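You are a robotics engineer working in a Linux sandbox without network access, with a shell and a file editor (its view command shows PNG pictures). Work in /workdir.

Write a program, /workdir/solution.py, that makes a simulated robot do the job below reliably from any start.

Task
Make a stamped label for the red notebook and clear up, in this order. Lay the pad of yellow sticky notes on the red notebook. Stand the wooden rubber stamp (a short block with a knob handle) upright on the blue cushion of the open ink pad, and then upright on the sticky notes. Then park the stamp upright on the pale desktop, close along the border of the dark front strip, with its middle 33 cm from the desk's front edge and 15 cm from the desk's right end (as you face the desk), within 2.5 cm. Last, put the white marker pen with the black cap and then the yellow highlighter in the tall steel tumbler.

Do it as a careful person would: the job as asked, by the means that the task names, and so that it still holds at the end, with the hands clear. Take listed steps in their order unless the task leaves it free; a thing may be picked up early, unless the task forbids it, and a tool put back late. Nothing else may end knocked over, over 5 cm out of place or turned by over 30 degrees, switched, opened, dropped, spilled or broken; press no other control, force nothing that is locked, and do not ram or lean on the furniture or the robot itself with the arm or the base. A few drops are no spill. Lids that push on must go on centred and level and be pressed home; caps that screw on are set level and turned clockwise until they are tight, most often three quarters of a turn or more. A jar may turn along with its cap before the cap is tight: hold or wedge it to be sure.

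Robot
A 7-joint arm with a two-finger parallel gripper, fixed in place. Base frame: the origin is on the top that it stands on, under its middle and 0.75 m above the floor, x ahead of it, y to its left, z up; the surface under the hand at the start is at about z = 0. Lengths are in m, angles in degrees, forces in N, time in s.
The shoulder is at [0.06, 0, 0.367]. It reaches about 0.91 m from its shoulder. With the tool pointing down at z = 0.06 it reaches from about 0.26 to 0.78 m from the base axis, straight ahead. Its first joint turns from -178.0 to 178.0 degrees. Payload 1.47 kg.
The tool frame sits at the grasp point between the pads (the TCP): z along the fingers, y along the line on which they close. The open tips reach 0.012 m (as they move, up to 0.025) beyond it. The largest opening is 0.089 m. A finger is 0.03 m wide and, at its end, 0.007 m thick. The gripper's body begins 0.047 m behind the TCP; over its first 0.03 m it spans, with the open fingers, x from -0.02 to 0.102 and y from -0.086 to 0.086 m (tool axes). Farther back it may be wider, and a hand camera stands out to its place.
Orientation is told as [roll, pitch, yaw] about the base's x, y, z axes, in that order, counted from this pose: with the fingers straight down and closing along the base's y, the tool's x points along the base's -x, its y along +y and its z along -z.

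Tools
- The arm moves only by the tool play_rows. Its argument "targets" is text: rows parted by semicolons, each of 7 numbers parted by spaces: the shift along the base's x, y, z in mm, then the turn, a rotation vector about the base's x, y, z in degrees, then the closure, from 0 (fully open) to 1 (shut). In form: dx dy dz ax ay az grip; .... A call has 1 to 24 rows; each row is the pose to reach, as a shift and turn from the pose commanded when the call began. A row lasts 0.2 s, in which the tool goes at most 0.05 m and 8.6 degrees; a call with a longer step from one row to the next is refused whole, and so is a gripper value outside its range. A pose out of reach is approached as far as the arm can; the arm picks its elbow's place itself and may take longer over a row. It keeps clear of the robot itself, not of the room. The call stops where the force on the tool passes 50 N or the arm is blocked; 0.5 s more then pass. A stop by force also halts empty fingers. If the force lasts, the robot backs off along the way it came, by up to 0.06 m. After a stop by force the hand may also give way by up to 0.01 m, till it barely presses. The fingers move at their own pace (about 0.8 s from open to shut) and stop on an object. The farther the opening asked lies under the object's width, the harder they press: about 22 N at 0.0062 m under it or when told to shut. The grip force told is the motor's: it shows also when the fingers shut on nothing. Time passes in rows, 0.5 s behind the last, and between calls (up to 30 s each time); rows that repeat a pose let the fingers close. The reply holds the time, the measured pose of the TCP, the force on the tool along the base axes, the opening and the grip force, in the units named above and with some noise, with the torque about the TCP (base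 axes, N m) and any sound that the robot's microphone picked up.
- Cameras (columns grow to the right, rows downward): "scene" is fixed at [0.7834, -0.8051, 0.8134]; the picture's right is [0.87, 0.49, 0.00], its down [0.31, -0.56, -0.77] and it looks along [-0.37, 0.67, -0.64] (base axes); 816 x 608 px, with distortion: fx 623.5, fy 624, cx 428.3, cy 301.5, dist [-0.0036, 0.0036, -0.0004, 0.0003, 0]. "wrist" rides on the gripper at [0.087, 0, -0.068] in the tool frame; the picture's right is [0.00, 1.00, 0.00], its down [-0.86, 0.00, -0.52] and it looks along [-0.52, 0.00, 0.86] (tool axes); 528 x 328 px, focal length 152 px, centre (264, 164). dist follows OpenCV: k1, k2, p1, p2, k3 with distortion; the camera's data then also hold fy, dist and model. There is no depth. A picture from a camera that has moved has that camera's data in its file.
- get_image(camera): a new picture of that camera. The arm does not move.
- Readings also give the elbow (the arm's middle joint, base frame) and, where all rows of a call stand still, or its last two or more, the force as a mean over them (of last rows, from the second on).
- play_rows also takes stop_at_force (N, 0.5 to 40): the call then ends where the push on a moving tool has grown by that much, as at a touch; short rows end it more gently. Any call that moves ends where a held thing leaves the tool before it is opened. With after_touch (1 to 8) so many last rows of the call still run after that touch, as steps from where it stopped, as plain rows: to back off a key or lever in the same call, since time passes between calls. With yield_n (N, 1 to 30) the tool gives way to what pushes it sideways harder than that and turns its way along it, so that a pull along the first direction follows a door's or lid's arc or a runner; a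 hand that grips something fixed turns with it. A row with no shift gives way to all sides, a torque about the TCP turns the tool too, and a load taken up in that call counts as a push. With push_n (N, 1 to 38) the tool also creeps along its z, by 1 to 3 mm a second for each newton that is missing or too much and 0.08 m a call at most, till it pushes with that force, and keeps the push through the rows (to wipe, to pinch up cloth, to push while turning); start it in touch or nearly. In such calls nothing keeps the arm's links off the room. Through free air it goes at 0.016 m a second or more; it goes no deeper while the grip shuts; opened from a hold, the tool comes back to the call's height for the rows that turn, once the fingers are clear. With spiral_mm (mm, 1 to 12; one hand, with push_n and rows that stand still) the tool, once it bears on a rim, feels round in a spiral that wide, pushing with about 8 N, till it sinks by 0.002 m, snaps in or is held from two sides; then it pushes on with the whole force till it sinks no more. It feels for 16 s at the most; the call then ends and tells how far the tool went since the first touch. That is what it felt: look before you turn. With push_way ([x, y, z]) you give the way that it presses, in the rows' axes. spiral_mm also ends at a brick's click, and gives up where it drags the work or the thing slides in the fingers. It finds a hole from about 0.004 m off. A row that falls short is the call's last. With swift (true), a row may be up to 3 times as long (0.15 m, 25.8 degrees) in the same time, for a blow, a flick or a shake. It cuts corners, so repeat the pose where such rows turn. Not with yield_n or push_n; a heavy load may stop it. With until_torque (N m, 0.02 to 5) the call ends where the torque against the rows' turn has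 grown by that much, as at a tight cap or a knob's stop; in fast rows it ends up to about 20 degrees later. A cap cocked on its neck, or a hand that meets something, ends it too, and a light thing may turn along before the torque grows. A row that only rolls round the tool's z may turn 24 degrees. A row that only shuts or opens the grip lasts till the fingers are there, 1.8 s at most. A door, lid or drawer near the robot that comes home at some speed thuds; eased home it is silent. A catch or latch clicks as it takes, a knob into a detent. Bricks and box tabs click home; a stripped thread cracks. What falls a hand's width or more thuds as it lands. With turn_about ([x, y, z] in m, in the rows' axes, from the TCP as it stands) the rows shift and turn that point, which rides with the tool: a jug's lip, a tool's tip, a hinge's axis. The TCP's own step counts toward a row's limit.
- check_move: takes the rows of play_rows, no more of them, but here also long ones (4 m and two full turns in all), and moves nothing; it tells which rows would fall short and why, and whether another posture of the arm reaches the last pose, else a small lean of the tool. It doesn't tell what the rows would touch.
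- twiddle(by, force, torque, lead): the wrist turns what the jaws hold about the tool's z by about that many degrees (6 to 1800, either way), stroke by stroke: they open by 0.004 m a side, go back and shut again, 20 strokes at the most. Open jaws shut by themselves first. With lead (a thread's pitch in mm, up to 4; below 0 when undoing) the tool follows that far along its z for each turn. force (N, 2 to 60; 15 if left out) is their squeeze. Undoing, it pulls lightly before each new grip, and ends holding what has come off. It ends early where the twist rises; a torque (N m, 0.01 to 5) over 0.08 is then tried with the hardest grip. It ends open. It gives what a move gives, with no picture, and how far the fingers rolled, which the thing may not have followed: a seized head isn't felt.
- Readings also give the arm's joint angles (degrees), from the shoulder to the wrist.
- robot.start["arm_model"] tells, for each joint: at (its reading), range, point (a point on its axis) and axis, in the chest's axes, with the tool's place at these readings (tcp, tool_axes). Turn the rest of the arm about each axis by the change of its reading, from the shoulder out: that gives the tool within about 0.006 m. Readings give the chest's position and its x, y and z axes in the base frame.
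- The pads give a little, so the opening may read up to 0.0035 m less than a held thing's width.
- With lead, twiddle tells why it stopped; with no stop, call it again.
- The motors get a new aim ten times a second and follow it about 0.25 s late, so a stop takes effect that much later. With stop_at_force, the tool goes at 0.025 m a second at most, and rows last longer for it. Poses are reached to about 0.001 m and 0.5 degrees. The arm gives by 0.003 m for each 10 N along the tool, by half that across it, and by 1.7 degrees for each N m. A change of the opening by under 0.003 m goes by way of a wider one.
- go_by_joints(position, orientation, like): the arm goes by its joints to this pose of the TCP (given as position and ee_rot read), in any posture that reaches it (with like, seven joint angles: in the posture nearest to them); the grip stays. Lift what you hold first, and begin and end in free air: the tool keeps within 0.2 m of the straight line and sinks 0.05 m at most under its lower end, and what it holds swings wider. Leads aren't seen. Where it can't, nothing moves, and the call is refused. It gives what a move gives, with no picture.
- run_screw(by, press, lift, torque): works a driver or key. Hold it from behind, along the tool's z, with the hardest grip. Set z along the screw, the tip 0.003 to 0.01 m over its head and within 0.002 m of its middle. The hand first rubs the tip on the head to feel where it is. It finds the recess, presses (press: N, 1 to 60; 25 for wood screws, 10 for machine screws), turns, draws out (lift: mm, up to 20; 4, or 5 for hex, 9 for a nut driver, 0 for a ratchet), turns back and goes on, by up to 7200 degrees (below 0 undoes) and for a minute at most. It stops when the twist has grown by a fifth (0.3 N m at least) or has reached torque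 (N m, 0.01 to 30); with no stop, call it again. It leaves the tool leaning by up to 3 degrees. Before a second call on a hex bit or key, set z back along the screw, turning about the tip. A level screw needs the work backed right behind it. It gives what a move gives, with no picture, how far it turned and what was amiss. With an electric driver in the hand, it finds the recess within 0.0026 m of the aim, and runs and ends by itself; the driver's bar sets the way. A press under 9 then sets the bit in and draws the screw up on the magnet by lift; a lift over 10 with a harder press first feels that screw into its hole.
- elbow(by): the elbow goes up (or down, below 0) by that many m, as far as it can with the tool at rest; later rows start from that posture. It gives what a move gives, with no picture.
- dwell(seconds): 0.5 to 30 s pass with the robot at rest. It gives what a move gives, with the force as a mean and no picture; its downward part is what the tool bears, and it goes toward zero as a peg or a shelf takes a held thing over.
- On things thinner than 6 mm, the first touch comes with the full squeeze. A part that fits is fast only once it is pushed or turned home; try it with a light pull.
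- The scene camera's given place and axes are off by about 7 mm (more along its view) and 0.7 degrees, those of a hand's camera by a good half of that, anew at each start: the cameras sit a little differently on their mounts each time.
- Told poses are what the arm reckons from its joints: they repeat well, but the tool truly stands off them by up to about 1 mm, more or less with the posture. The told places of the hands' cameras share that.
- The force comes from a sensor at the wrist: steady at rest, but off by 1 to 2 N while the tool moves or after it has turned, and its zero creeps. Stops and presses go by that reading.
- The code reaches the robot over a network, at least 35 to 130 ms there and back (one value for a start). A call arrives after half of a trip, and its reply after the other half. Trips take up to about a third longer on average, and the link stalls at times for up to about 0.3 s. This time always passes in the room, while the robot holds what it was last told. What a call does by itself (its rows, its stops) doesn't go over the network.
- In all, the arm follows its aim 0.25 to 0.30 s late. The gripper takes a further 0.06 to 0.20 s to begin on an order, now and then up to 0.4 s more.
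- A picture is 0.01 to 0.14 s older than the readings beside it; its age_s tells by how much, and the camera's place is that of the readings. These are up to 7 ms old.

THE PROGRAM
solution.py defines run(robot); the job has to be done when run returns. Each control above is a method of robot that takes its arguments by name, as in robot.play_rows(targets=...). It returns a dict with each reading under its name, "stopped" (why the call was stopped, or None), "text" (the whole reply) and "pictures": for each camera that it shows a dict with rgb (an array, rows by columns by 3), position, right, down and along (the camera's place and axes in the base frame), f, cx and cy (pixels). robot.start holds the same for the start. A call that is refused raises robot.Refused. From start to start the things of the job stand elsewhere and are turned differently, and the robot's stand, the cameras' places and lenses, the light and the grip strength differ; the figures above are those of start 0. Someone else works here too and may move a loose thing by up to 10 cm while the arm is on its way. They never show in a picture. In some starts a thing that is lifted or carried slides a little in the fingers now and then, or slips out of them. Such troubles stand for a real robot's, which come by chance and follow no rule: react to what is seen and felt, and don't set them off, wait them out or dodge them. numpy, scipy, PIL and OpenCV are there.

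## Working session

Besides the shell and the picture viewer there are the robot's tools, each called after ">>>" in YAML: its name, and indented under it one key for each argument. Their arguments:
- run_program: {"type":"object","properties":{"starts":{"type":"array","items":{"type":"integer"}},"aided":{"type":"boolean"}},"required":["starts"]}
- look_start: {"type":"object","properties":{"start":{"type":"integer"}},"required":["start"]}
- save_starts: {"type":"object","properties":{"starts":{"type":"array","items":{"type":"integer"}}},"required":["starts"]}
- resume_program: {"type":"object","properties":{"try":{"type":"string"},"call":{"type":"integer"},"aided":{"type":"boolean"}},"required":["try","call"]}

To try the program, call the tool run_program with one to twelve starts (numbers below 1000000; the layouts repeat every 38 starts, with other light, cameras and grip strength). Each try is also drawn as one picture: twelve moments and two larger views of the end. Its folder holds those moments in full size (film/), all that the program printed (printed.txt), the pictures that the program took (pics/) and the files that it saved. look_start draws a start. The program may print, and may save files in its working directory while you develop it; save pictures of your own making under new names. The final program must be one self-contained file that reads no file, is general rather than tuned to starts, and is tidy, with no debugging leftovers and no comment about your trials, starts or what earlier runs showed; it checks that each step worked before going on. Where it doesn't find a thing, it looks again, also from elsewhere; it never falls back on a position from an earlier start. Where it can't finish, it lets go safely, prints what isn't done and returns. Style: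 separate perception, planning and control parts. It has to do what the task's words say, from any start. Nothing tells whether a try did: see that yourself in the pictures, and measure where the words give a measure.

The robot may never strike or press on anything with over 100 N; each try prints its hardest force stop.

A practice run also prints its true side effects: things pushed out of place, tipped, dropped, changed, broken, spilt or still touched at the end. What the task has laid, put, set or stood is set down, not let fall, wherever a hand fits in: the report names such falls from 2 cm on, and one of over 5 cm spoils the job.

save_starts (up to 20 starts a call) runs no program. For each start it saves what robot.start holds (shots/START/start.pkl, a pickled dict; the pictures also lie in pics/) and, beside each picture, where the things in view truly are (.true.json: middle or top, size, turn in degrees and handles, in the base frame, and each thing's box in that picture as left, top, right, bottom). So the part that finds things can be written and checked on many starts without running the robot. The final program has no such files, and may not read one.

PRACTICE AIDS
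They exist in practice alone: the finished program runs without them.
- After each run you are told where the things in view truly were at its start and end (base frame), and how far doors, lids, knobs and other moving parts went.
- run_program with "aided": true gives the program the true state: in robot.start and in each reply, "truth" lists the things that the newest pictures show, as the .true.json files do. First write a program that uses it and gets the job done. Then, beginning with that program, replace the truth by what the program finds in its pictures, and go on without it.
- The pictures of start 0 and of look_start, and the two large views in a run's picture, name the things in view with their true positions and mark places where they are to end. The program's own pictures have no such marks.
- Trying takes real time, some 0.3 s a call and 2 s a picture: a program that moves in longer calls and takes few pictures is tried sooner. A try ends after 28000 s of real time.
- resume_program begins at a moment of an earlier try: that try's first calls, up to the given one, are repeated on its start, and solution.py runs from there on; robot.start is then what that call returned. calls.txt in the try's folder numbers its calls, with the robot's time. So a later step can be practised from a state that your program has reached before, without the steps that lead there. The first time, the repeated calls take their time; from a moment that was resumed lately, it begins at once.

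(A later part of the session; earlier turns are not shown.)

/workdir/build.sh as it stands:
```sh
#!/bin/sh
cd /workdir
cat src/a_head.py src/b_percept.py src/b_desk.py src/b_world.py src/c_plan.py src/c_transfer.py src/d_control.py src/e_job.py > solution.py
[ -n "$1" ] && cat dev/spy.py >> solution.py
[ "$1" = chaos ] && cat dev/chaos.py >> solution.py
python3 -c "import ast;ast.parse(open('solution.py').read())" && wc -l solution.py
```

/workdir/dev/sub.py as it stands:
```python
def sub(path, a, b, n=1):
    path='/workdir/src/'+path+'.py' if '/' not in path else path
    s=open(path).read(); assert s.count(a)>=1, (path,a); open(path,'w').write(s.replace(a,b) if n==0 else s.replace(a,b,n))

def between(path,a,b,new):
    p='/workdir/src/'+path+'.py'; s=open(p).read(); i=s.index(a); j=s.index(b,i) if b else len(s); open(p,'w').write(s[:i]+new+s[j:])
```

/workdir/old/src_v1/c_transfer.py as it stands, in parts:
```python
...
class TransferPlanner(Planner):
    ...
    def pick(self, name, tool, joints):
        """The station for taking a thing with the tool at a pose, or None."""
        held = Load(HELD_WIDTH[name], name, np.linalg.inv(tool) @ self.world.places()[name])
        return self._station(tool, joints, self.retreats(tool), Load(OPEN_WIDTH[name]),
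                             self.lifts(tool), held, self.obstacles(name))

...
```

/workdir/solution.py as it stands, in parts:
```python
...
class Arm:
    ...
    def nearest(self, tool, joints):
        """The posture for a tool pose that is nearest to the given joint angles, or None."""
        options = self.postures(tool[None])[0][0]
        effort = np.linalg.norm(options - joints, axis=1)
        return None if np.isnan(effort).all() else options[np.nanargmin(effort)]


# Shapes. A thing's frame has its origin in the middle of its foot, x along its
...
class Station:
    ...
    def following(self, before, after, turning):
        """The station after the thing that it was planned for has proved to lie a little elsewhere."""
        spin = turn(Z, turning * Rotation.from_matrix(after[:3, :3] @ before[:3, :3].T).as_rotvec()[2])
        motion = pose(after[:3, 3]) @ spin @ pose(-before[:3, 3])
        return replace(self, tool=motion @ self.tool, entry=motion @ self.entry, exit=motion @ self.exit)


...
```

>>> run_program:
  starts: [204,205,206,207,208,209,210,211,212,213]
  aided: true

```text
start 204: the program ran to its end; ended at 430 s after 270 calls; force stops 0; side effects: none; picture: runs/041_start204/film.png
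truly, at the start (base frame, m): sticky notes middle [0.772, -0.213, 0.005], turned 65.0 degrees; notebook middle [0.486, -0.261, 0.007], turned 133.0 degrees; rubber stamp middle [0.843, -0.119, 0.039], turned 0.0 degrees; ink pad top [0.621, -0.045, 0.014], turned -85.0 degrees; desk right wing top [0.1, 0.02, 0.0], turned 0.0 degrees; marker pen middle [0.222, 0.099, 0.009], turned -4.0 degrees; steel tumbler middle [0.637, 0.127, 0.08], turned -35.0 degrees; highlighter middle [0.25, -0.361, 0.009], turned 175.0 degrees; right charger spring contact middle [0.418, 0.306, 0.02], slid to -0.0 (shut 0.0, open 0.004); left charger spring contact middle [0.382, 0.306, 0.02], slid to -0.0 (shut 0.0, open 0.004); battery charger middle [0.4, 0.289, 0.012], turned 0.0 degrees; rechargeable cell middle [0.507, 0.3, 0.007], turned 24.0 degrees; rechargeable cell middle [0.467, 0.199, 0.007], turned -6.0 degrees; rechargeable cell middle [0.488, 0.184, 0.007], turned 5.0 degrees; rechargeable cell middle [0.523, 0.21, 0.007], turned -9.0 degrees; disc write button middle [0.244, 0.2, 0.032], slid to -0.0 (shut 0.0, open 0.002)
truly, at the end (base frame, m): sticky notes middle [0.485, -0.259, 0.018], turned -47.0 degrees; notebook middle [0.486, -0.261, 0.007], turned 133.0 degrees; rubber stamp middle [0.801, -0.057, 0.039], turned 180.0 degrees; ink pad top [0.621, -0.046, 0.014], turned -85.0 degrees; desk right wing top [0.1, 0.02, 0.0], turned 0.0 degrees; marker pen middle [0.645, 0.137, 0.072], turned 50.0 degrees; steel tumbler middle [0.637, 0.127, 0.08], turned -35.0 degrees; highlighter middle [0.619, 0.136, 0.065], turned -60.0 degrees
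truly, parts that move: right charger spring contact slides from 0 (shut) to 4 (open) mm: -0 at the start, -0 to -0 on the way, -0 at the end; left charger spring contact slides from 0 (shut) to 4 (open) mm: -0 at the start, -0 to -0 on the way, -0 at the end; disc write button slides from 0 (shut) to 2 (open) mm: -0 at the start, -0 to -0 on the way, -0 at the end; white disc case lid turns from 0 (shut) to 170 (open) degrees: -0 at the start, -0 to -0 on the way, -0 at the end; black disc case lid turns from 0 (shut) to 170 (open) degrees: -0 at the start, -0 to -0 on the way, -0 at the end; disc writer lid turns from 0 (shut) to 100 (open) degrees: -0 at the start, -0 to -0 on the way, -0 at the end

start 205: the program ran to its end; ended at 336 s after 201 calls; force stops 0; side effects: none; picture: runs/041_start205/film.png
truly, at the start (base frame, m): sticky notes middle [0.889, -0.098, 0.005], turned -21.0 degrees; notebook middle [0.571, -0.195, 0.007], turned -171.0 degrees; rubber stamp middle [0.836, -0.26, 0.039], turned 0.0 degrees; ink pad top [0.8, 0.035, 0.014], turned 89.0 degrees; marker pen middle [0.396, 0.113, 0.009], turned -177.0 degrees; steel tumbler middle [0.505, -0.013, 0.08], turned 115.0 degrees; highlighter middle [0.247, -0.228, 0.009], turned -79.0 degrees
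truly, at the end (base frame, m): sticky notes middle [0.568, -0.195, 0.018], turned -151.0 degrees; notebook middle [0.571, -0.195, 0.007], turned -171.0 degrees; rubber stamp middle [0.802, -0.059, 0.039], turned -10.0 degrees; ink pad top [0.8, 0.033, 0.014], turned 89.0 degrees; desk right wing top [0.1, 0.02, 0.0], turned 0.0 degrees; marker pen middle [0.504, -0.012, 0.072], turned 63.0 degrees; steel tumbler middle [0.505, -0.013, 0.08], turned 115.0 degrees
truly, parts that move: right charger spring contact slides from 0 (shut) to 4 (open) mm: -0 at the start, -0 to -0 on the way, -0 at the end; disc write button slides from 0 (shut) to 2 (open) mm: -0 at the start, -0 to -0 on the way, -0 at the end; black disc case lid turns from 0 (shut) to 170 (open) degrees: -0 at the start, -0 to -0 on the way, -0 at the end; white disc case lid turns from 0 (shut) to 170 (open) degrees: -0 at the start, -0 to -0 on the way, -0 at the end; disc writer lid turns from 0 (shut) to 100 (open) degrees: -0 at the start, -0 to -0 on the way, -0 at the end; left charger spring contact slides from 0 (shut) to 4 (open) mm: -0 at the start, -0 to -0 on the way, -0 at the end

start 206: the program ran to its end; ended at 395 s after 262 calls; force stops 0; side effects: none; picture: runs/041_start206/film.png
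truly, at the start (base frame, m): sticky notes middle [0.822, -0.29, 0.005], turned -37.0 degrees; notebook middle [0.484, -0.155, 0.007], turned 74.0 degrees; rubber stamp middle [0.842, -0.096, 0.039], turned 0.0 degrees; ink pad top [0.836, 0.08, 0.014], turned 107.0 degrees; marker pen middle [0.391, 0.048, 0.009], turned -81.0 degrees; steel tumbler middle [0.593, 0.073, 0.08], turned -48.0 degrees; highlighter middle [0.215, 0.074, 0.009], turned -119.0 degrees
truly, at the end (base frame, m): sticky notes middle [0.485, -0.153, 0.018], turned -116.0 degrees; notebook middle [0.484, -0.155, 0.007], turned 74.0 degrees; rubber stamp middle [0.802, -0.058, 0.039], turned 179.0 degrees; ink pad top [0.836, 0.08, 0.014], turned 107.0 degrees; desk right wing top [0.1, 0.02, 0.0], turned 0.0 degrees; marker pen middle [0.597, 0.07, 0.072], turned -89.0 degrees; steel tumbler middle [0.593, 0.073, 0.08], turned -47.0 degrees; highlighter middle [0.58, 0.085, 0.065], turned 175.0 degrees
truly, parts that move: right charger spring contact slides from 0 (shut) to 4 (open) mm: -0 at the start, -0 to -0 on the way, -0 at the end; disc write button slides from 0 (shut) to 2 (open) mm: -0 at the start, -0 to -0 on the way, -0 at the end; black disc case lid turns from 0 (shut) to 170 (open) degrees: -0 at the start, -0 to -0 on the way, -0 at the end; left charger spring contact slides from 0 (shut) to 4 (open) mm: -0 at the start, -0 to -0 on the way, -0 at the end; white disc case lid turns from 0 (shut) to 170 (open) degrees: -0 at the start, -0 to -0 on the way, -0 at the end; disc writer lid turns from 0 (shut) to 100 (open) degrees: -0 at the start, -0 to -0 on the way, -0 at the end

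start 207: the program ran to its end; ended at 491 s after 304 calls; force stops 0; side effects: none; picture: runs/041_start207/film.png
truly, at the start (base frame, m): sticky notes middle [0.865, -0.235, 0.005], turned 97.0 degrees; notebook middle [0.458, -0.24, 0.007], turned 169.0 degrees; rubber stamp middle [0.798, -0.009, 0.039], turned 0.0 degrees; ink pad top [0.64, 0.002, 0.014], turned -29.0 degrees; desk right wing top [0.1, 0.02, 0.0], turned 0.0 degrees; marker pen middle [0.339, -0.006, 0.009], turned 46.0 degrees; steel tumbler middle [0.457, 0.064, 0.08], turned -25.0 degrees; highlighter middle [0.169, -0.156, 0.009], turned 150.0 degrees
truly, at the end (base frame, m): sticky notes middle [0.456, -0.239, 0.018], turned 169.0 degrees; notebook middle [0.458, -0.24, 0.007], turned 169.0 degrees; rubber stamp middle [0.8, -0.059, 0.039], turned -180.0 degrees; ink pad top [0.641, 0.003, 0.014], turned -29.0 degrees; desk right wing top [0.1, 0.02, 0.0], turned 0.0 degrees; marker pen middle [0.465, 0.073, 0.072], turned 58.0 degrees; steel tumbler middle [0.457, 0.064, 0.08], turned -25.0 degrees; highlighter middle [0.444, 0.076, 0.065], turned 105.0 degrees
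truly, parts that move: right charger spring contact slides from 0 (shut) to 4 (open) mm: -0 at the start, -0 to -0 on the way, -0 at the end; disc write button slides from 0 (shut) to 2 (open) mm: -0 at the start, -0 to -0 on the way, -0 at the end; white disc case lid turns from 0 (shut) to 170 (open) degrees: -0 at the start, -0 to -0 on the way, -0 at the end; black disc case lid turns from 0 (shut) to 170 (open) degrees: -0 at the start, -0 to -0 on the way, -0 at the end; left charger spring contact slides from 0 (shut) to 4 (open) mm: -0 at the start, -0 to -0 on the way, -0 at the end; disc writer lid turns from 0 (shut) to 100 (open) degrees: -0 at the start, -0 to -0 on the way, -0 at the end

start 208: the program ran to its end; ended at 373 s after 223 calls; force stops 0; side effects: none; picture: runs/041_start208/film.png
truly, at the start (base frame, m): sticky notes middle [0.855, -0.275, 0.005], turned -66.0 degrees; notebook middle [0.342, -0.339, 0.007], turned -86.0 degrees; rubber stamp middle [0.516, -0.172, 0.039], turned 0.0 degrees; ink pad top [0.61, 0.061, 0.014], turned -37.0 degrees; marker pen middle [0.238, -0.036, 0.009], turned 65.0 degrees; steel tumbler middle [0.34, 0.117, 0.08], turned 86.0 degrees; highlighter middle [0.409, -0.159, 0.009], turned -49.0 degrees
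truly, at the end (base frame, m): sticky notes middle [0.343, -0.343, 0.018], turned -177.0 degrees; notebook middle [0.342, -0.339, 0.007], turned -86.0 degrees; rubber stamp middle [0.752, -0.064, 0.039], turned 179.0 degrees; ink pad top [0.611, 0.061, 0.014], turned -37.0 degrees; steel tumbler middle [0.34, 0.117, 0.08], turned 86.0 degrees
truly, parts that move: black disc case lid turns from 0 (shut) to 170 (open) degrees: -0 at the start, -0 to -0 on the way, -0 at the end; right charger spring contact slides from 0 (shut) to 4 (open) mm: -0 at the start, -0 to -0 on the way, -0 at the end; white disc case lid turns from 0 (shut) to 170 (open) degrees: -0 at the start, -0 to -0 on the way, -0 at the end; disc write button slides from 0 (shut) to 2 (open) mm: -0 at the start, -0 to -0 on the way, -0 at the end; disc writer lid turns from 0 (shut) to 100 (open) degrees: -0 at the start, -0 to -0 on the way, -0 at the end; left charger spring contact slides from 0 (shut) to 4 (open) mm: -0 at the start, -0 to -0 on the way, -0 at the end; copy button slides from 0 (shut) to 2 (open) mm: -0 at the start, -0 to -0 on the way, -0 at the end

start 209: the program ran to its end; ended at 495 s after 273 calls; force stops 0; side effects: none; picture: runs/041_start209/film.png
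truly, at the start (base frame, m): sticky notes middle [0.791, -0.31, 0.005], turned 10.0 degrees; notebook middle [0.58, -0.285, 0.007], turned -57.0 degrees; rubber stamp middle [0.67, 0.06, 0.039], turned 0.0 degrees; ink pad top [0.81, 0.102, 0.014], turned -95.0 degrees; desk right wing top [0.2, 0.02, 0.0], turned 0.0 degrees; marker pen middle [0.424, 0.113, 0.009], turned -116.0 degrees; steel tumbler middle [0.361, -0.056, 0.08], turned -174.0 degrees; highlighter middle [0.224, -0.008, 0.009], turned 23.0 degrees
truly, at the end (base frame, m): sticky notes middle [0.582, -0.288, 0.018], turned 43.0 degrees; notebook middle [0.58, -0.285, 0.007], turned -57.0 degrees; rubber stamp middle [0.902, -0.06, 0.039], turned 8.0 degrees; ink pad top [0.81, 0.103, 0.014], turned -96.0 degrees; desk right wing top [0.2, 0.02, 0.0], turned 0.0 degrees; marker pen middle [0.375, -0.056, 0.072], turned -7.0 degrees; steel tumbler middle [0.361, -0.056, 0.08], turned -174.0 degrees; highlighter middle [0.353, -0.043, 0.065], turned -71.0 degrees
truly, parts that move: disc write button slides from 0 (shut) to 2 (open) mm: -0 at the start, -0 to -0 on the way, -0 at the end; left charger spring contact slides from 0 (shut) to 4 (open) mm: -0 at the start, -0 to -0 on the way, -0 at the end; right charger spring contact slides from 0 (shut) to 4 (open) mm: -0 at the start, -0 to -0 on the way, -0 at the end; disc writer lid turns from 0 (shut) to 100 (open) degrees: -0 at the start, -0 to -0 on the way, -0 at the end; black disc case lid turns from 0 (shut) to 170 (open) degrees: -0 at the start, -0 to -0 on the way, -0 at the end; white disc case lid turns from 0 (shut) to 170 (open) degrees: -0 at the start, -0 to -0 on the way, -0 at the end

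start 210: the program ran to its end; ended at 379 s after 234 calls; force stops 0; side effects: none; picture: runs/041_start210/film.png
truly, at the start (base frame, m): sticky notes middle [0.816, -0.144, 0.005], turned -108.0 degrees; notebook middle [0.433, -0.191, 0.007], turned -177.0 degrees; rubber stamp middle [0.669, -0.051, 0.039], turned 0.0 degrees; ink pad top [0.662, 0.048, 0.014], turned 19.0 degrees; marker pen middle [0.383, 0.123, 0.009], turned 119.0 degrees; steel tumbler middle [0.503, 0.05, 0.08], turned -119.0 degrees; highlighter middle [0.281, -0.285, 0.009], turned -73.0 degrees; disc write button middle [0.244, 0.2, 0.032], slid to -0.0 (shut 0.0, open 0.002); rechargeable cell middle [0.467, 0.199, 0.007], turned -6.0 degrees; rechargeable cell middle [0.488, 0.184, 0.007], turned 5.0 degrees; left charger spring contact middle [0.382, 0.306, 0.02], slid to -0.0 (shut 0.0, open 0.004); right charger spring contact middle [0.418, 0.306, 0.02], slid to -0.0 (shut 0.0, open 0.004); battery charger middle [0.4, 0.289, 0.012], turned 0.0 degrees; disc writer lid middle [0.19, 0.293, 0.048], turned to -0.0 degrees (shut 0.0, open 100.0); rechargeable cell middle [0.523, 0.21, 0.007], turned -9.0 degrees
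truly, at the end (base frame, m): sticky notes middle [0.431, -0.193, 0.018], turned -77.0 degrees; notebook middle [0.433, -0.191, 0.007], turned -177.0 degrees; rubber stamp middle [0.802, -0.061, 0.039], turned 10.0 degrees; ink pad top [0.66, 0.047, 0.014], turned 19.0 degrees; desk right wing top [0.1, 0.02, 0.0], turned 0.0 degrees; steel tumbler middle [0.503, 0.05, 0.08], turned -119.0 degrees
truly, parts that move: disc write button slides from 0 (shut) to 2 (open) mm: -0 at the start, -0 to -0 on the way, -0 at the end; left charger spring contact slides from 0 (shut) to 4 (open) mm: -0 at the start, -0 to -0 on the way, -0 at the end; right charger spring contact slides from 0 (shut) to 4 (open) mm: -0 at the start, -0 to -0 on the way, -0 at the end; disc writer lid turns from 0 (shut) to 100 (open) degrees: -0 at the start, -0 to -0 on the way, -0 at the end; black disc case lid turns from 0 (shut) to 170 (open) degrees: -0 at the start, -0 to -0 on the way, -0 at the end; white disc case lid turns from 0 (shut) to 170 (open) degrees: -0 at the start, -0 to -0 on the way, -0 at the end

start 211: the program ran to its end; ended at 329 s after 193 calls; force stops 0; side effects: none; picture: runs/041_start211/film.png
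truly, at the start (base frame, m): sticky notes middle [0.827, -0.091, 0.005], turned 174.0 degrees; notebook middle [0.424, -0.242, 0.007], turned 168.0 degrees; rubber stamp middle [0.643, -0.184, 0.039], turned 0.0 degrees; ink pad top [0.63, 0.088, 0.014], turned -71.0 degrees; marker pen middle [0.253, 0.068, 0.009], turned 113.0 degrees; steel tumbler middle [0.471, 0.026, 0.08], turned -100.0 degrees; highlighter middle [0.23, -0.179, 0.009], turned 4.0 degrees
truly, at the end (base frame, m): sticky notes middle [0.422, -0.241, 0.018], turned -102.0 degrees; notebook middle [0.424, -0.242, 0.007], turned 168.0 degrees; rubber stamp middle [0.749, -0.059, 0.039], turned 180.0 degrees; ink pad top [0.63, 0.089, 0.014], turned -71.0 degrees; marker pen middle [0.476, 0.009, 0.072], turned 62.0 degrees; steel tumbler middle [0.471, 0.026, 0.08], turned -100.0 degrees
truly, parts that move: black disc case lid turns from 0 (shut) to 170 (open) degrees: -0 at the start, -0 to -0 on the way, -0 at the end; right charger spring contact slides from 0 (shut) to 4 (open) mm: -0 at the start, -0 to -0 on the way, -0 at the end; white disc case lid turns from 0 (shut) to 170 (open) degrees: -0 at the start, -0 to -0 on the way, -0 at the end; left charger spring contact slides from 0 (shut) to 4 (open) mm: -0 at the start, -0 to -0 on the way, -0 at the end; disc write button slides from 0 (shut) to 2 (open) mm: -0 at the start, -0 to -0 on the way, -0 at the end; disc writer lid turns from 0 (shut) to 100 (open) degrees: -0 at the start, -0 to -0 on the way, -0 at the end

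start 212: the program ran to its end; ended at 478 s after 288 calls; force stops 0; side effects: sticky notes was let fall 4 cm into its place; picture: runs/041_start212/film.png
truly, at the start (base frame, m): sticky notes middle [0.309, -0.752, 0.005], turned 24.0 degrees; notebook middle [0.156, -0.392, 0.007], turned -13.0 degrees; rubber stamp middle [0.359, -0.288, 0.039], turned -45.0 degrees; ink pad top [0.476, -0.412, 0.014], turned -109.0 degrees; marker pen middle [0.124, -0.081, 0.009], turned 48.0 degrees; steel tumbler middle [0.24, -0.17, 0.08], turned -42.0 degrees; highlighter middle [-0.168, -0.331, 0.009], turned -83.0 degrees
truly, at the end (base frame, m): sticky notes middle [0.158, -0.394, 0.018], turned 76.0 degrees; notebook middle [0.156, -0.392, 0.007], turned -13.0 degrees; rubber stamp middle [0.454, -0.54, 0.039], turned -45.0 degrees; ink pad top [0.476, -0.412, 0.014], turned -109.0 degrees; marker pen middle [0.236, -0.184, 0.072], turned 66.0 degrees; steel tumbler middle [0.24, -0.17, 0.08], turned -42.0 degrees
truly, parts that move: black disc case lid turns from 0 (shut) to 170 (open) degrees: -0 at the start, -0 to -0 on the way, -0 at the end; right charger spring contact slides from 0 (shut) to 4 (open) mm: -0 at the start, -0 to -0 on the way, -0 at the end; white disc case lid turns from 0 (shut) to 170 (open) degrees: -0 at the start, -0 to -0 on the way, -0 at the end; disc write button slides from 0 (shut) to 2 (open) mm: -0 at the start, -0 to -0 on the way, -0 at the end; disc writer lid turns from 0 (shut) to 100 (open) degrees: -0 at the start, -0 to -0 on the way, -0 at the end; left charger spring contact slides from 0 (shut) to 4 (open) mm: -0 at the start, -0 to -0 on the way, -0 at the end

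start 213: the program ran to its end; ended at 401 s after 232 calls; force stops 0; side effects: none; picture: runs/041_start213/film.png
truly, at the start (base frame, m): sticky notes middle [0.776, -0.353, 0.005], turned 158.0 degrees; notebook middle [0.335, -0.194, 0.007], turned -86.0 degrees; rubber stamp middle [0.622, -0.347, 0.039], turned 0.0 degrees; ink pad top [0.736, 0.109, 0.014], turned -121.0 degrees; marker pen middle [0.532, -0.008, 0.009], turned -103.0 degrees; steel tumbler middle [0.309, 0.12, 0.08], turned 93.0 degrees; highlighter middle [0.239, -0.01, 0.009], turned 126.0 degrees
truly, at the end (base frame, m): sticky notes middle [0.336, -0.195, 0.018], turned 94.0 degrees; notebook middle [0.335, -0.194, 0.007], turned -86.0 degrees; rubber stamp middle [0.802, -0.058, 0.039], turned -178.0 degrees; ink pad top [0.736, 0.109, 0.014], turned -121.0 degrees; desk right wing top [0.1, 0.02, 0.0], turned 0.0 degrees; marker pen middle [0.311, 0.105, 0.071], turned 95.0 degrees; steel tumbler middle [0.309, 0.12, 0.08], turned 93.0 degrees; highlighter middle [0.295, 0.128, 0.065], turned -19.0 degrees
truly, parts that move: disc write button slides from 0 (shut) to 2 (open) mm: -0 at the start, -0 to -0 on the way, -0 at the end; black disc case lid turns from 0 (shut) to 170 (open) degrees: -0 at the start, -0 to -0 on the way, -0 at the end; right charger spring contact slides from 0 (shut) to 4 (open) mm: -0 at the start, -0 to -0 on the way, -0 at the end; white disc case lid turns from 0 (shut) to 170 (open) degrees: -0 at the start, -0 to -0 on the way, -0 at the end; disc writer lid turns from 0 (shut) to 100 (open) degrees: -0 at the start, -0 to -0 on the way, -0 at the end; left charger spring contact slides from 0 (shut) to 4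 (open) mm: -0 at the start, -0 to -0 on the way, -0 at the end
```

```bash
cd /workdir; grep -n "CHAOS\|STEP\|Trouble" runs/041_start212/trace.txt | cut -c1-160; sed -n '1,75p' runs/041_start212/trace.txt | cut -c1-170 | grep -v "go_b\|REFUSED" | sed -n '3,70p'
```

```text
7:STEP sticky notes notebook 169
27:Trouble: the sticky notes slipped out of the fingers.
45:   CHAOS drop sticky notes [ 0.158 -0.397  0.08 ]
49:Trouble: the sticky notes slipped out of the fingers.
75:STEP rubber stamp ink pad 302
103:STEP rubber stamp sticky notes 348
121:   CHAOS drop rubber stamp [ 0.243 -0.428  0.145]
125:Trouble: the rubber stamp slipped out of the fingers.
154:STEP rubber stamp None 462
172:   CHAOS drop rubber stamp [ 0.201 -0.439  0.141]
176:Trouble: the rubber stamp slipped out of the fingers.
214:Trouble: the rubber stamp slipped out of the fingers.
246:STEP marker pen steel tumbler 843
286:   CHAOS drop marker pen [ 0.064 -0.45   0.3  ]
290:Trouble: the marker pen slipped out of the fingers.
319:Trouble: the marker pen slipped out of the fingers.
359:STEP highlighter steel tumbler 1258
   desk -44.8 border -0.080 front -0.322 end 0.852
STEP sticky notes notebook 169
 find sticky notes
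   #12 look w 0.1s seen inst | sticky e[0, 0, 1] y24/24 t0/0
 approach sticky notes
   #13 play t45.4 p[293, -704, 112] F[-0.4, 0.3, 0.2] g88.5/0 q[-71, 56, -1, 79, 1, 20, -1]  
   #15 look w 0.1s seen st | sticky e[0, 0, 1] y24/24 t0/0
 grasp sticky notes
   #16 play t47.5 p[293, -720, 82] F[-0.3, 0.6, 0.2] g88.5/0 q[-74, 61, 3, 80, 15, 6, -21]  
   #17 play t50.8 p[310, -755, 25] F[-0.7, 0.1, 0.1] g88.5/0 q[-72, 78, 1, 56, 13, 12, -19]  
   #18 look w 0.1s seen st | sticky e[-1, 0, 1] y24/24 t0/0
   #19 play t52.6 p[310, -755, 25] F[0.9, -0.1, 1.9] g75.9/25 q[-72, 78, 1, 56, 13, 12, -19]  
 lift sticky notes
   #20 play t54.0 p[310, -754, 69] F[0.1, -0.3, -0.5] g75.9/25 q[-72, 71, 0, 63, 14, 13, -18]  
   #21 look w 0.1s seen st | sticky e[0, 0, 0] y24/24 t1/0
 bring 
   #24 play t58.9 p[189, -570, 102] F[-0.3, -0.1, -0.1] g88.8/0 q[-78, 36, -3, 109, 43, 29, -90]  
Trouble: the sticky notes slipped out of the fingers.
 withdraw 
 find sticky notes
   #26 look w 0.1s seen innost | sticky e[-1, -1, 0] y60/59 t0/0
 approach sticky notes
   #28 look w 0.1s seen innorust | sticky e[-1, 0, 1] y59/59 t0/0
 grasp sticky notes
   #29 play t65.0 p[190, -572, 89] F[-0.1, -0.1, 0.0] g88.8/0 q[-78, 41, 1, 99, -1, 39, 44]  
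   #30 play t68.3 p[189, -572, 19] F[0.0, -0.1, -0.1] g88.8/0 q[-77, 51, 0, 96, 0, 33, 43]  
   #31 look w 0.2s seen st | sticky e[0, 0, 1] y59/59 t0/0
   #32 play t70.2 p[189, -572, 19] F[0.1, -0.2, 0.2] g75.9/24 q[-77, 51, 0, 97, 0, 33, 43]  
 lift sticky notes
   #33 play t71.3 p[190, -572, 63] F[-0.3, 0.0, -0.5] g75.9/25 q[-77, 45, 0, 99, 0, 37, 43]  
   #34 look w 0.2s seen nost | sticky e[1, 1, 2] y60/60 t0/0
 bring 
   CHAOS drop sticky notes [ 0.158 -0.397  0.08 ]
   #36 play t74.5 p[172, -404, 80] F[-0.2, 0.0, -0.2] g88.8/0 q[-73, 21, -1, 138, 2, 22, 26]  
   #37 play t76.1 p[172, -404, 80] F[-0.2, 0.1, -0.2] g0.0/16 q[-73, 21, -1, 138, 2, 22, 26]  
   #38 play t78.0 p[172, -404, 80] F[0.0, 0.2, -0.3] g88.5/0 q[-73, 21, -1, 138, 2, 22, 26]  
Trouble: the sticky notes slipped out of the fingers.
 withdraw 
 find sticky notes
   #40 look w 0.2s seen hiinnorusttu | sticky e[0, 0, -1] y78/78 t0/0
 approach sticky notes
   #42 look w 0.1s seen innosttu | sticky e[1, -1, 0] y78/78 t0/0
 grasp sticky notes
   #43 play t85.4 p[162, -399, 101] F[0.1, -0.1, -0.3] g88.5/0 q[-71, 16, -4, 141, 3, 23, 114]  
   #44 play t88.7 p[162, -399, 31] F[-0.1, -0.1, 0.1] g88.5/0 q[-72, 29, -2, 139, 6, 12, 112]  
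   #45 look w 0.2s seen nosttu | sticky e[1, -1, 0] y78/78 t0/0
   #46 play t90.6 p[162, -399, 31] F[-0.1, -0.2, 0.3] g75.9/24 q[-72, 29, -2, 139, 6, 12, 112]  
 lift sticky notes
   #47 play t91.8 p[162, -399, 76] F[-0.1, 0.1, -0.7] g75.9/25 q[-70, 21, -5, 141, 6, 19, 112]  
   #48 look w 0.3s seen innosttu | sticky e[1, 0, 1] y78/78 t0/0
 bring 
   #51 look ws 0.8s seen hiinmanorusttu | sticky e[0, 0, 1] y77/77 t1/1 | notebo e[3, -2, -2] y167/-13 t1/0
   #52 play t94.9 p[158, -394, 79] F[-0.3, -0.2, -0.7] g75.9/24 q[-71, 20, -5, 141, 6, 21, 112]  
   #53 play t97.0 p[159, -394, 41] F[0.0, 0.0, -0.4] g75.9/25 q[-72, 27, -3, 139, 8, 15, 111]  
   #54 play t99.2 p[159, -395, 32] F[-0.3, 0.4, 0.7] g75.9/25 q[-72, 29, -3, 139, 9, 14, 110] stopped in row 9: the force on the tool changed by as much a 
 let_go 
   #55 play t100.4 p[159, -394, 32] F[0.2, 0.0, 0.6] g88.8/0 q[-72, 29, -3, 139, 9, 14, 110]  
   #56 play t101.8 p[158, -395, 102] F[0.0, 0.1, 0.5] g88.8/0 q[-68, 16, -7, 141, 7, 24, 112]  
   #57 look w 0.1s seen innosttu | sticky e[1, -1, -1] y77/77 t0/0
STEP rubber stamp ink pad 302
```

```bash
cd /workdir/dev; export OMP_NUM_THREADS=1 OPENBLAS_NUM_THREADS=1; python3 chk.py 041 | cut -c1-300 | head -70; cd ..; for r in runs/041*; do echo $r $(grep -c CHAOS $r/trace.txt) $(grep Trouble $r/trace.txt | grep -v slipped | sort | uniq -c | tr '\n' ' '); done
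```

```text
041_start204 | g L | g chaos slip g L | g L | g chaos slip g L | 0.0000 g E#138:mar[0,1,18] chaos slip 0.0010 u2 E#152:mar[433,16,0] [can't reach the marker pen.] 0.0013 g slip 0.0021 u1 g L 0.1258 | 0.0000 g chaos snd slip 0.0517 u1 E#223:hig[4,10,-11] g slip 0.0518 E#241:hig[3,2,-7] E#243:hig[3,1,
041_start205 | g L | g L | g L | g chaos slip g E#98:rub[29,172,3] g [can't find a way to put down the rubber s] BACK L g L | 0.0000 g u1 L 0.0581 | 0.0000 g u1 L 0.0381 cpu 86 wall 938
041_start206 | g slip g L | g chaos slip g L | g chaos slip g L | g chaos slip g L | 0.0000 g chaos snd slip 0.0338 u4 | 0.0000 g chaos snd slip 0.0162 g u1 L 0.0931 cpu 104 wall 1132
041_start207 | g L | g chaos slip g [can't find a way to put down the rubber s] BACK E#63:rub[13,5,20] TOUCH#65 L g L | g chaos slip g L | g chaos slip g [can't find a way to put down the rubber s] BACK L g L | 0.0000 g chaos snd slip 0.0000 u2 E#228:mar[1,-41,5] E#230:mar[-2,1,-12] E#232:mar[-1,0,-
041_start208 | PULL g L | g chaos slip g L | g chaos slip g L | g chaos slip g L | 0.0000 g u1 L 0.0787 | 0.0000 g u1 L 0.0453 cpu 91 wall 1069
041_start209 | PULL g L | g chaos slip g L | g chaos slip E#102:rub[4,10,24] g L | g chaos snd slip g L g L | 0.0000 g chaos snd slip 0.0000 g u1 L 0.1363 | 0.0000 g u2 L 0.0174 cpu 111 wall 1376
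041_start210 | g g L | g chaos slip g [can't find a way to put down the rubber s] BACK g u1 L E#101:rub[-1,6,-2] | g L | g chaos slip g L | 0.0000 g chaos snd slip 0.0000 g u1 L 0.0309 | 0.0000 g u1 L 0.0415 cpu 111 wall 1118
041_start211 | g L | g chaos slip g L | g L | g L | 0.0000 g u1 L 0.1292 | 0.0000 g E#146:hig[0,-1,12] chaos slip 0.0000 g slip 0.0000 g u1 L 0.2204 cpu 82 wall 894
041_start212 | g slip g chaos slip g L | g E#71:rub[6,-5,2] L | g chaos slip E#94:rub[-6,0,-2] g L | g chaos slip g E#138:rub[-12,162,-5] g slip g L | 0.0000 g g E#208:mar[-4,-6,0] chaos snd slip 0.0000 E#216:mar[-32,-28,-1] g slip 0.0000 g u1 L 0.0225 | 0.0000 g u1 L 0.1856 cpu 131 wall 1385
041_start213 | g g L | g E#53:rub[0,-1,-8] L | g chaos slip g E#86:rub[2,1,6] L | g chaos slip g L | 0.0000 g u1 L 0.0775 | 0.0000 g slip 0.0000 g chaos snd slip 0.0000 E#201:hig[-1,-1,-10] E#203:hig[0,0,-6] g u1 L 0.0293 cpu 86 wall 1131
runs/041_start204 4 1 Trouble: can't reach the marker pen.
runs/041_start205 1 1 Trouble: can't find a way to put down the rubber stamp.
runs/041_start206 5
runs/041_start207 4 2 Trouble: can't find a way to put down the rubber stamp.
runs/041_start208 3
runs/041_start209 4
runs/041_start210 3 1 Trouble: can't find a way to put down the rubber stamp.
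runs/041_start211 2
runs/041_start212 4
runs/041_start213 3
```

```bash
cd /workdir; cat > /tmp/ends.txt <<'EOF'
204 .621 -.046 .485 -.259 .637 .127
205 .8 .033 .568 -.195 .505 -.013
206 .836 .08 .485 -.153 .593 .073
207 .641 .003 .456 -.239 .457 .064
208 .611 .061 .343 -.343 .34 .117
209 .81 .103 .582 -.288 .361 -.056
210 .66 .047 .431 -.193 .503 .05
211 .63 .089 .422 -.241 .471 .026
212 .476 -.412 .158 -.394 .24 -.17
213 .736 .109 .336 -.195 .309 .12
EOF
python3 dev/ver.py 041 204 213
```

```text
(no output)
```

View /tmp/ver.jpg

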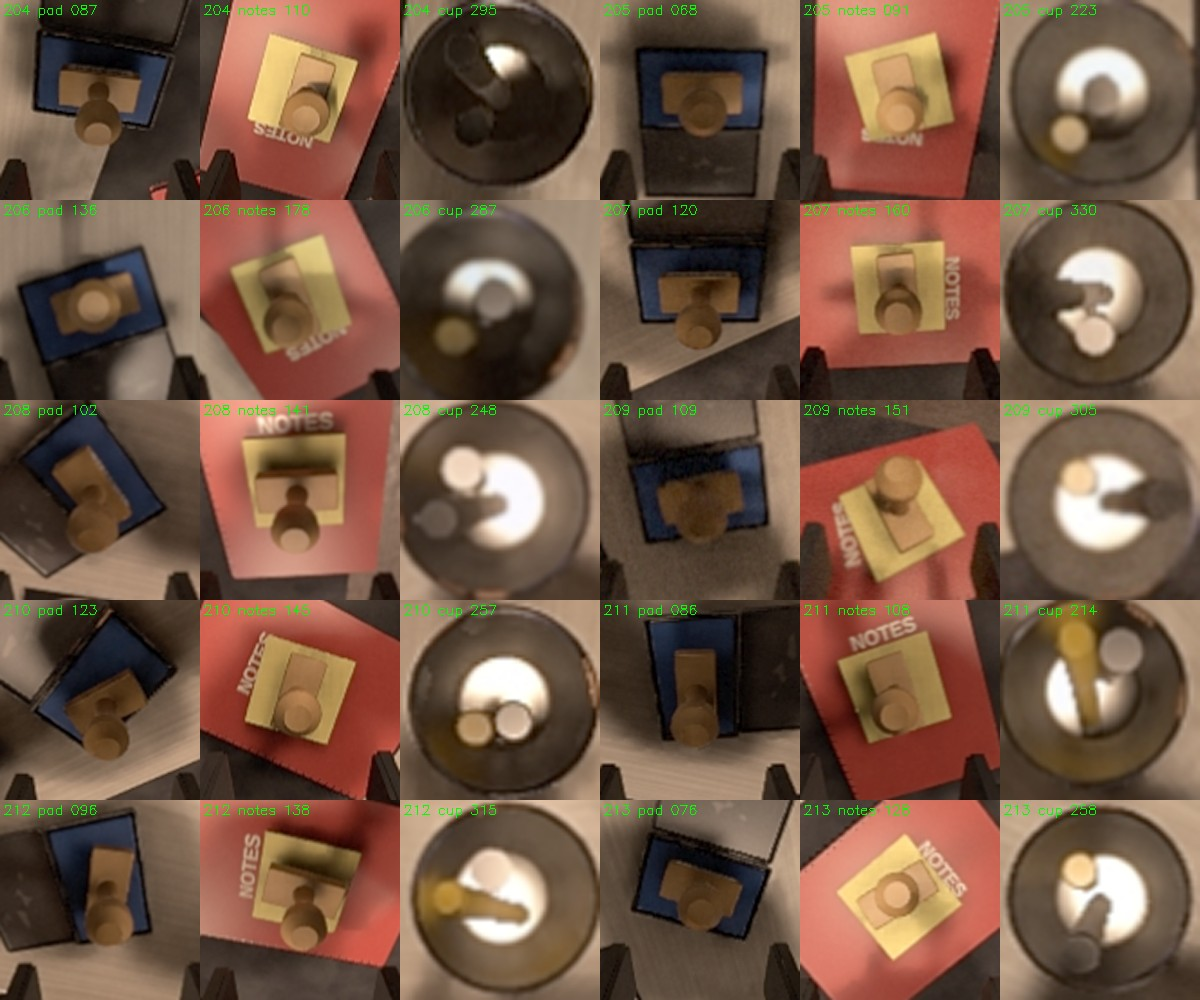

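```bash
cd /workdir; cat tr.sh; echo; awk '/#8[0-9] |#9[0-9] |#10[0-9] /{f=1} /#112 /{f=0} f' runs/041_start205/trace.txt | grep -v "go_b\|REFUSED\| play " | cut -c1-170; echo; awk '/#128 /{f=1} /#150 /{f=0} f' runs/041_start212/trace.txt | grep -v "go_b\|REFUSED\| play " | cut -c1-170; echo;  awk '/#140 /{f=1} /#175 /{f=0} f' runs/041_start204/trace.txt | grep -v "go_b\|REFUSED\| play " | cut -c1-170
```

```text
#!/bin/sh
cd /workdir
# tr.sh run from to [m]: trace lines between two call numbers; m keeps the moves
awk -v a=$2 -v b=$3 '{ if (match($0,/^   #[0-9]+/)) n=substr($0,5,RLENGTH-4)+0; if (n>=a && n<=b) print }' runs/$1/trace.txt | grep -v REFUSED | { [ "$4" = m ] && cat || awk '!/^   #[0-9]+ (go_b|play)/ || /stopped|left|heard/'; } | sed 's/ seen [a-z]* |//; s/^ *//; s/, /,/g; s/: the force on the tool.*//' | cut -c1-175

 lift rubber stamp
   #82 look w 0.3s seen hiinnorusttu | rubber e[0, 0, -2] y-61/-61 t1/0
 bring 
   CHAOS drop rubber stamp [ 0.632 -0.183  0.13 ]
Trouble: the rubber stamp slipped out of the fingers.
 withdraw 
 find rubber stamp
      adopt rubber stamp e[-2, 0, -3] y-101/-100 t90/97
   #88 look w 2.0s seen innorusttu | rubber e[-2, 0, -3] y-101/-100 t90/97
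   #90 look ws 2.2s seen hiinmanorusttu | rubber e[-2, 0, -3] y-102/-100 t90/97
   #92 look w 1.9s seen innorust | rubber e[-1, 0, -3] y-102/-100 t90/97
 approach rubber stamp
   #95 look w 1.2s seen innorusttu | rubber e[-1, -1, -3] y-101/-100 t90/97
 grasp rubber stamp
      adopt rubber stamp e[29, 172, 3] y59/-100 t101/97
   #98 look w 2.3s seen innoru | rubber e[29, 172, 3] y59/-100 t101/97
 find rubber stamp
      adopt rubber stamp e[0, 1, 5] y-14/-100 t108/97
   #101 look w 2.0s seen innorusttu | rubber e[0, 1, 5] y-14/-100 t108/97
      adopt rubber stamp e[-1, -1, -3] y-102/-100 t90/97
   #103 look ws 2.9s seen hiinmanorusttu | rubber e[-1, -1, -3] y-102/-100 t90/97
   #105 look w 1.6s seen innorust | rubber e[0, -1, -3] y-102/-100 t90/97
 approach rubber stamp
   #107 look w 2.1s seen inmanorusttu | rubber e[-2, -1, -3] y-102/-100 t90/97
 grasp rubber stamp
   #110 look w 2.1s seen inmarusttu | rubber e[-2, -1, -3] y-102/-100 t90/97
 lift rubber stamp

Trouble: the rubber stamp slipped out of the fingers.
 withdraw 
 find rubber stamp
      adopt rubber stamp e[-3, 0, 3] y81/-99 t101/103
   #130 look w 1.2s seen hiinnorust | rubber e[-3, 0, 3] y81/-99 t101/103
   #132 look ws 2.7s seen hiinnorusttu | rubber e[-2, -1, 2] y81/-99 t102/103
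 approach rubber stamp
   #135 look w 1.4s seen himanorusttu | rubber e[-2, 0, 1] y81/-99 t104/103
 grasp rubber stamp
      adopt rubber stamp e[-12, 162, -5] y-165/-99 t90/103
   #138 look w 1.3s seen rutu | rubber e[-12, 162, -5] y-165/-99 t90/103
 find rubber stamp
      adopt rubber stamp e[-3, 0, 3] y81/-99 t102/103
   #141 look w 1.9s seen inmanorusttu | rubber e[-3, 0, 3] y81/-99 t102/103
   #143 look ws 2.5s seen hiinmanorusttu | rubber e[-3, -1, 2] y80/-99 t103/103
   #145 look w 1.7s seen hiinnorust | rubber e[-3, -1, 2] y80/-99 t103/103
 approach rubber stamp
   #147 look w 1.6s seen himanorusttu | rubber e[-2, -1, 1] y80/-99 t103/103
 grasp rubber stamp

   CHAOS drop marker pen [0.645 0.109 0.299]
Trouble: the marker pen slipped out of the fingers.
 withdraw 
 find steel tumbler
   #145 look w 0.1s seen innorusttu | steel  e[2, -1, -1] y-5/-35 t0/0
   changed 0.0010
 find marker pen
   #148 look w 1.3s seen hiinnosttu | marker UNSEEN e[433, 14, 0] y37/-3 t0/0
   #149 look s 1.0s seen hiinnorusttu | marker UNSEEN e[433, 14, 0] y37/-3 t0/0
   #152 look w 1.4s seen inmanorusttu | marker e[433, 16, 0] y38/-3 t0/0
 approach marker pen
Trouble: can't reach the marker pen.
 withdraw 
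 find steel tumbler
   #156 look w 0.1s seen innorusttu | steel  e[2, -1, 0] y-6/-35 t0/0
   changed 0.0013
 find marker pen
      adopt marker pen e[1, 2, 0] y-4/-3 t0/0
   #161 look w 1.5s seen inmano | marker e[1, 2, 0] y-3/-3 t0/0
 approach marker pen
   #163 look w 1.5s seen ma | marker e[1, 2, 0] y-3/-3 t0/0
 grasp marker pen
   #166 look w 1.6s seen ma | marker e[1, 2, 0] y-3/-3 t0/0
 lift marker pen
   #169 look w 0.2s seen ma | marker e[0, 2, -1] y-3/-2 t0/0
 bring 
Trouble: the marker pen slipped out of the fingers.
 withdraw 
 find steel tumbler
   #173 look w 0.1s seen innorusttu | steel  e[2, -1, 0] y-6/-35 t0/0
   changed 0.0021
 find marker pen
```

```bash
cd /workdir/dev; cat > /tmp/ed.py <<'EOF'
from sub import *
sub('e_job','''                        return None
                return pick.following(''','''                        return None
                self.world.dropped = None
                return pick.following(''')
EOF
PYTHONPATH=. python3 /tmp/ed.py; cd ..; python3 dev/unused.py; ./build.sh; diff old/solution_24of24.py solution.py; grep -n -i "truth\|spy\|chaos\|open(\|pickle" solution.py; md5sum solution.py
```

```text
def run
local approaches {'place'}
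local approaches {'place'}
2405 solution.py
473,474c473,474
<         entry = part.entry(eye, points, -0.0004)
<         shown &= (owners[edge] == k) | (entry > np.where((cues == part.cue) & (cues < DARK), 9, 1))
---
>         entry, alike = part.entry(eye, points, -0.0004), (name == STAMP) | (cues == part.cue) & (cues < DARK)
>         shown &= (owners[edge] == k) | np.where(alike, np.isinf(entry), entry > 1)
929a930,935
> def sloped(rest, slope):
>     """A lying stamp's pose with its knob dipped by a slope, as it lies across the edge of a flat thing."""
>     middle = SIZE[STAMP][2] / 2 * Z
>     return rest @ pose(middle) @ turn(X, slope) @ pose(-middle)
> 
> 
1048c1054,1058
<         return [place for rests in ways for region in regions if len(region)
---
>         searches = list(itertools.product(ways, regions))
>         if name == STAMP and (name == self.dropped or (around is not None and around[2, 2] < 0.5)):
>             near_step = self._ground(name, shifts, 0.05) > self._ground(name, shifts, -0.025)
>             searches += [([sloped(rest, slope) for rest in ways[1]], shifts[near_step]) for slope in deg([-14, 16])]
>         return [place for rests, region in searches if len(region)
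1585a1596,1598
>     def skew(self, places, name):
>         return abs(wrap(yaw_of(places[name]) - yaw_of(self.frame(places)), self.period))
> 
2151c2164
<                 if not self.glance(name):
---
>                 if not self.glance(name) or self.has_moved(name, planned, 0.012, deg(10)):
2155,2156c2168
<                 if self.has_moved(name, planned, 0.012, deg(10)):
<                     return None
---
>                 self.world.dropped = None
2280a2293,2298
>     def park(self, name, goal):
>         """Puts a thing on its spot; takes it anew to set it straight if the first grip didn't allow that."""
>         self.place(name, goal)
>         if goal.skew(self.world.places(), name) > deg(25):
>             self.place(name, goal)
> 
2347c2365
<             ("park the stamp", self.place, STAMP,
---
>             ("park the stamp", self.park, STAMP,
4c201e4c404c86cd8df6b0339301b574  solution.py
```

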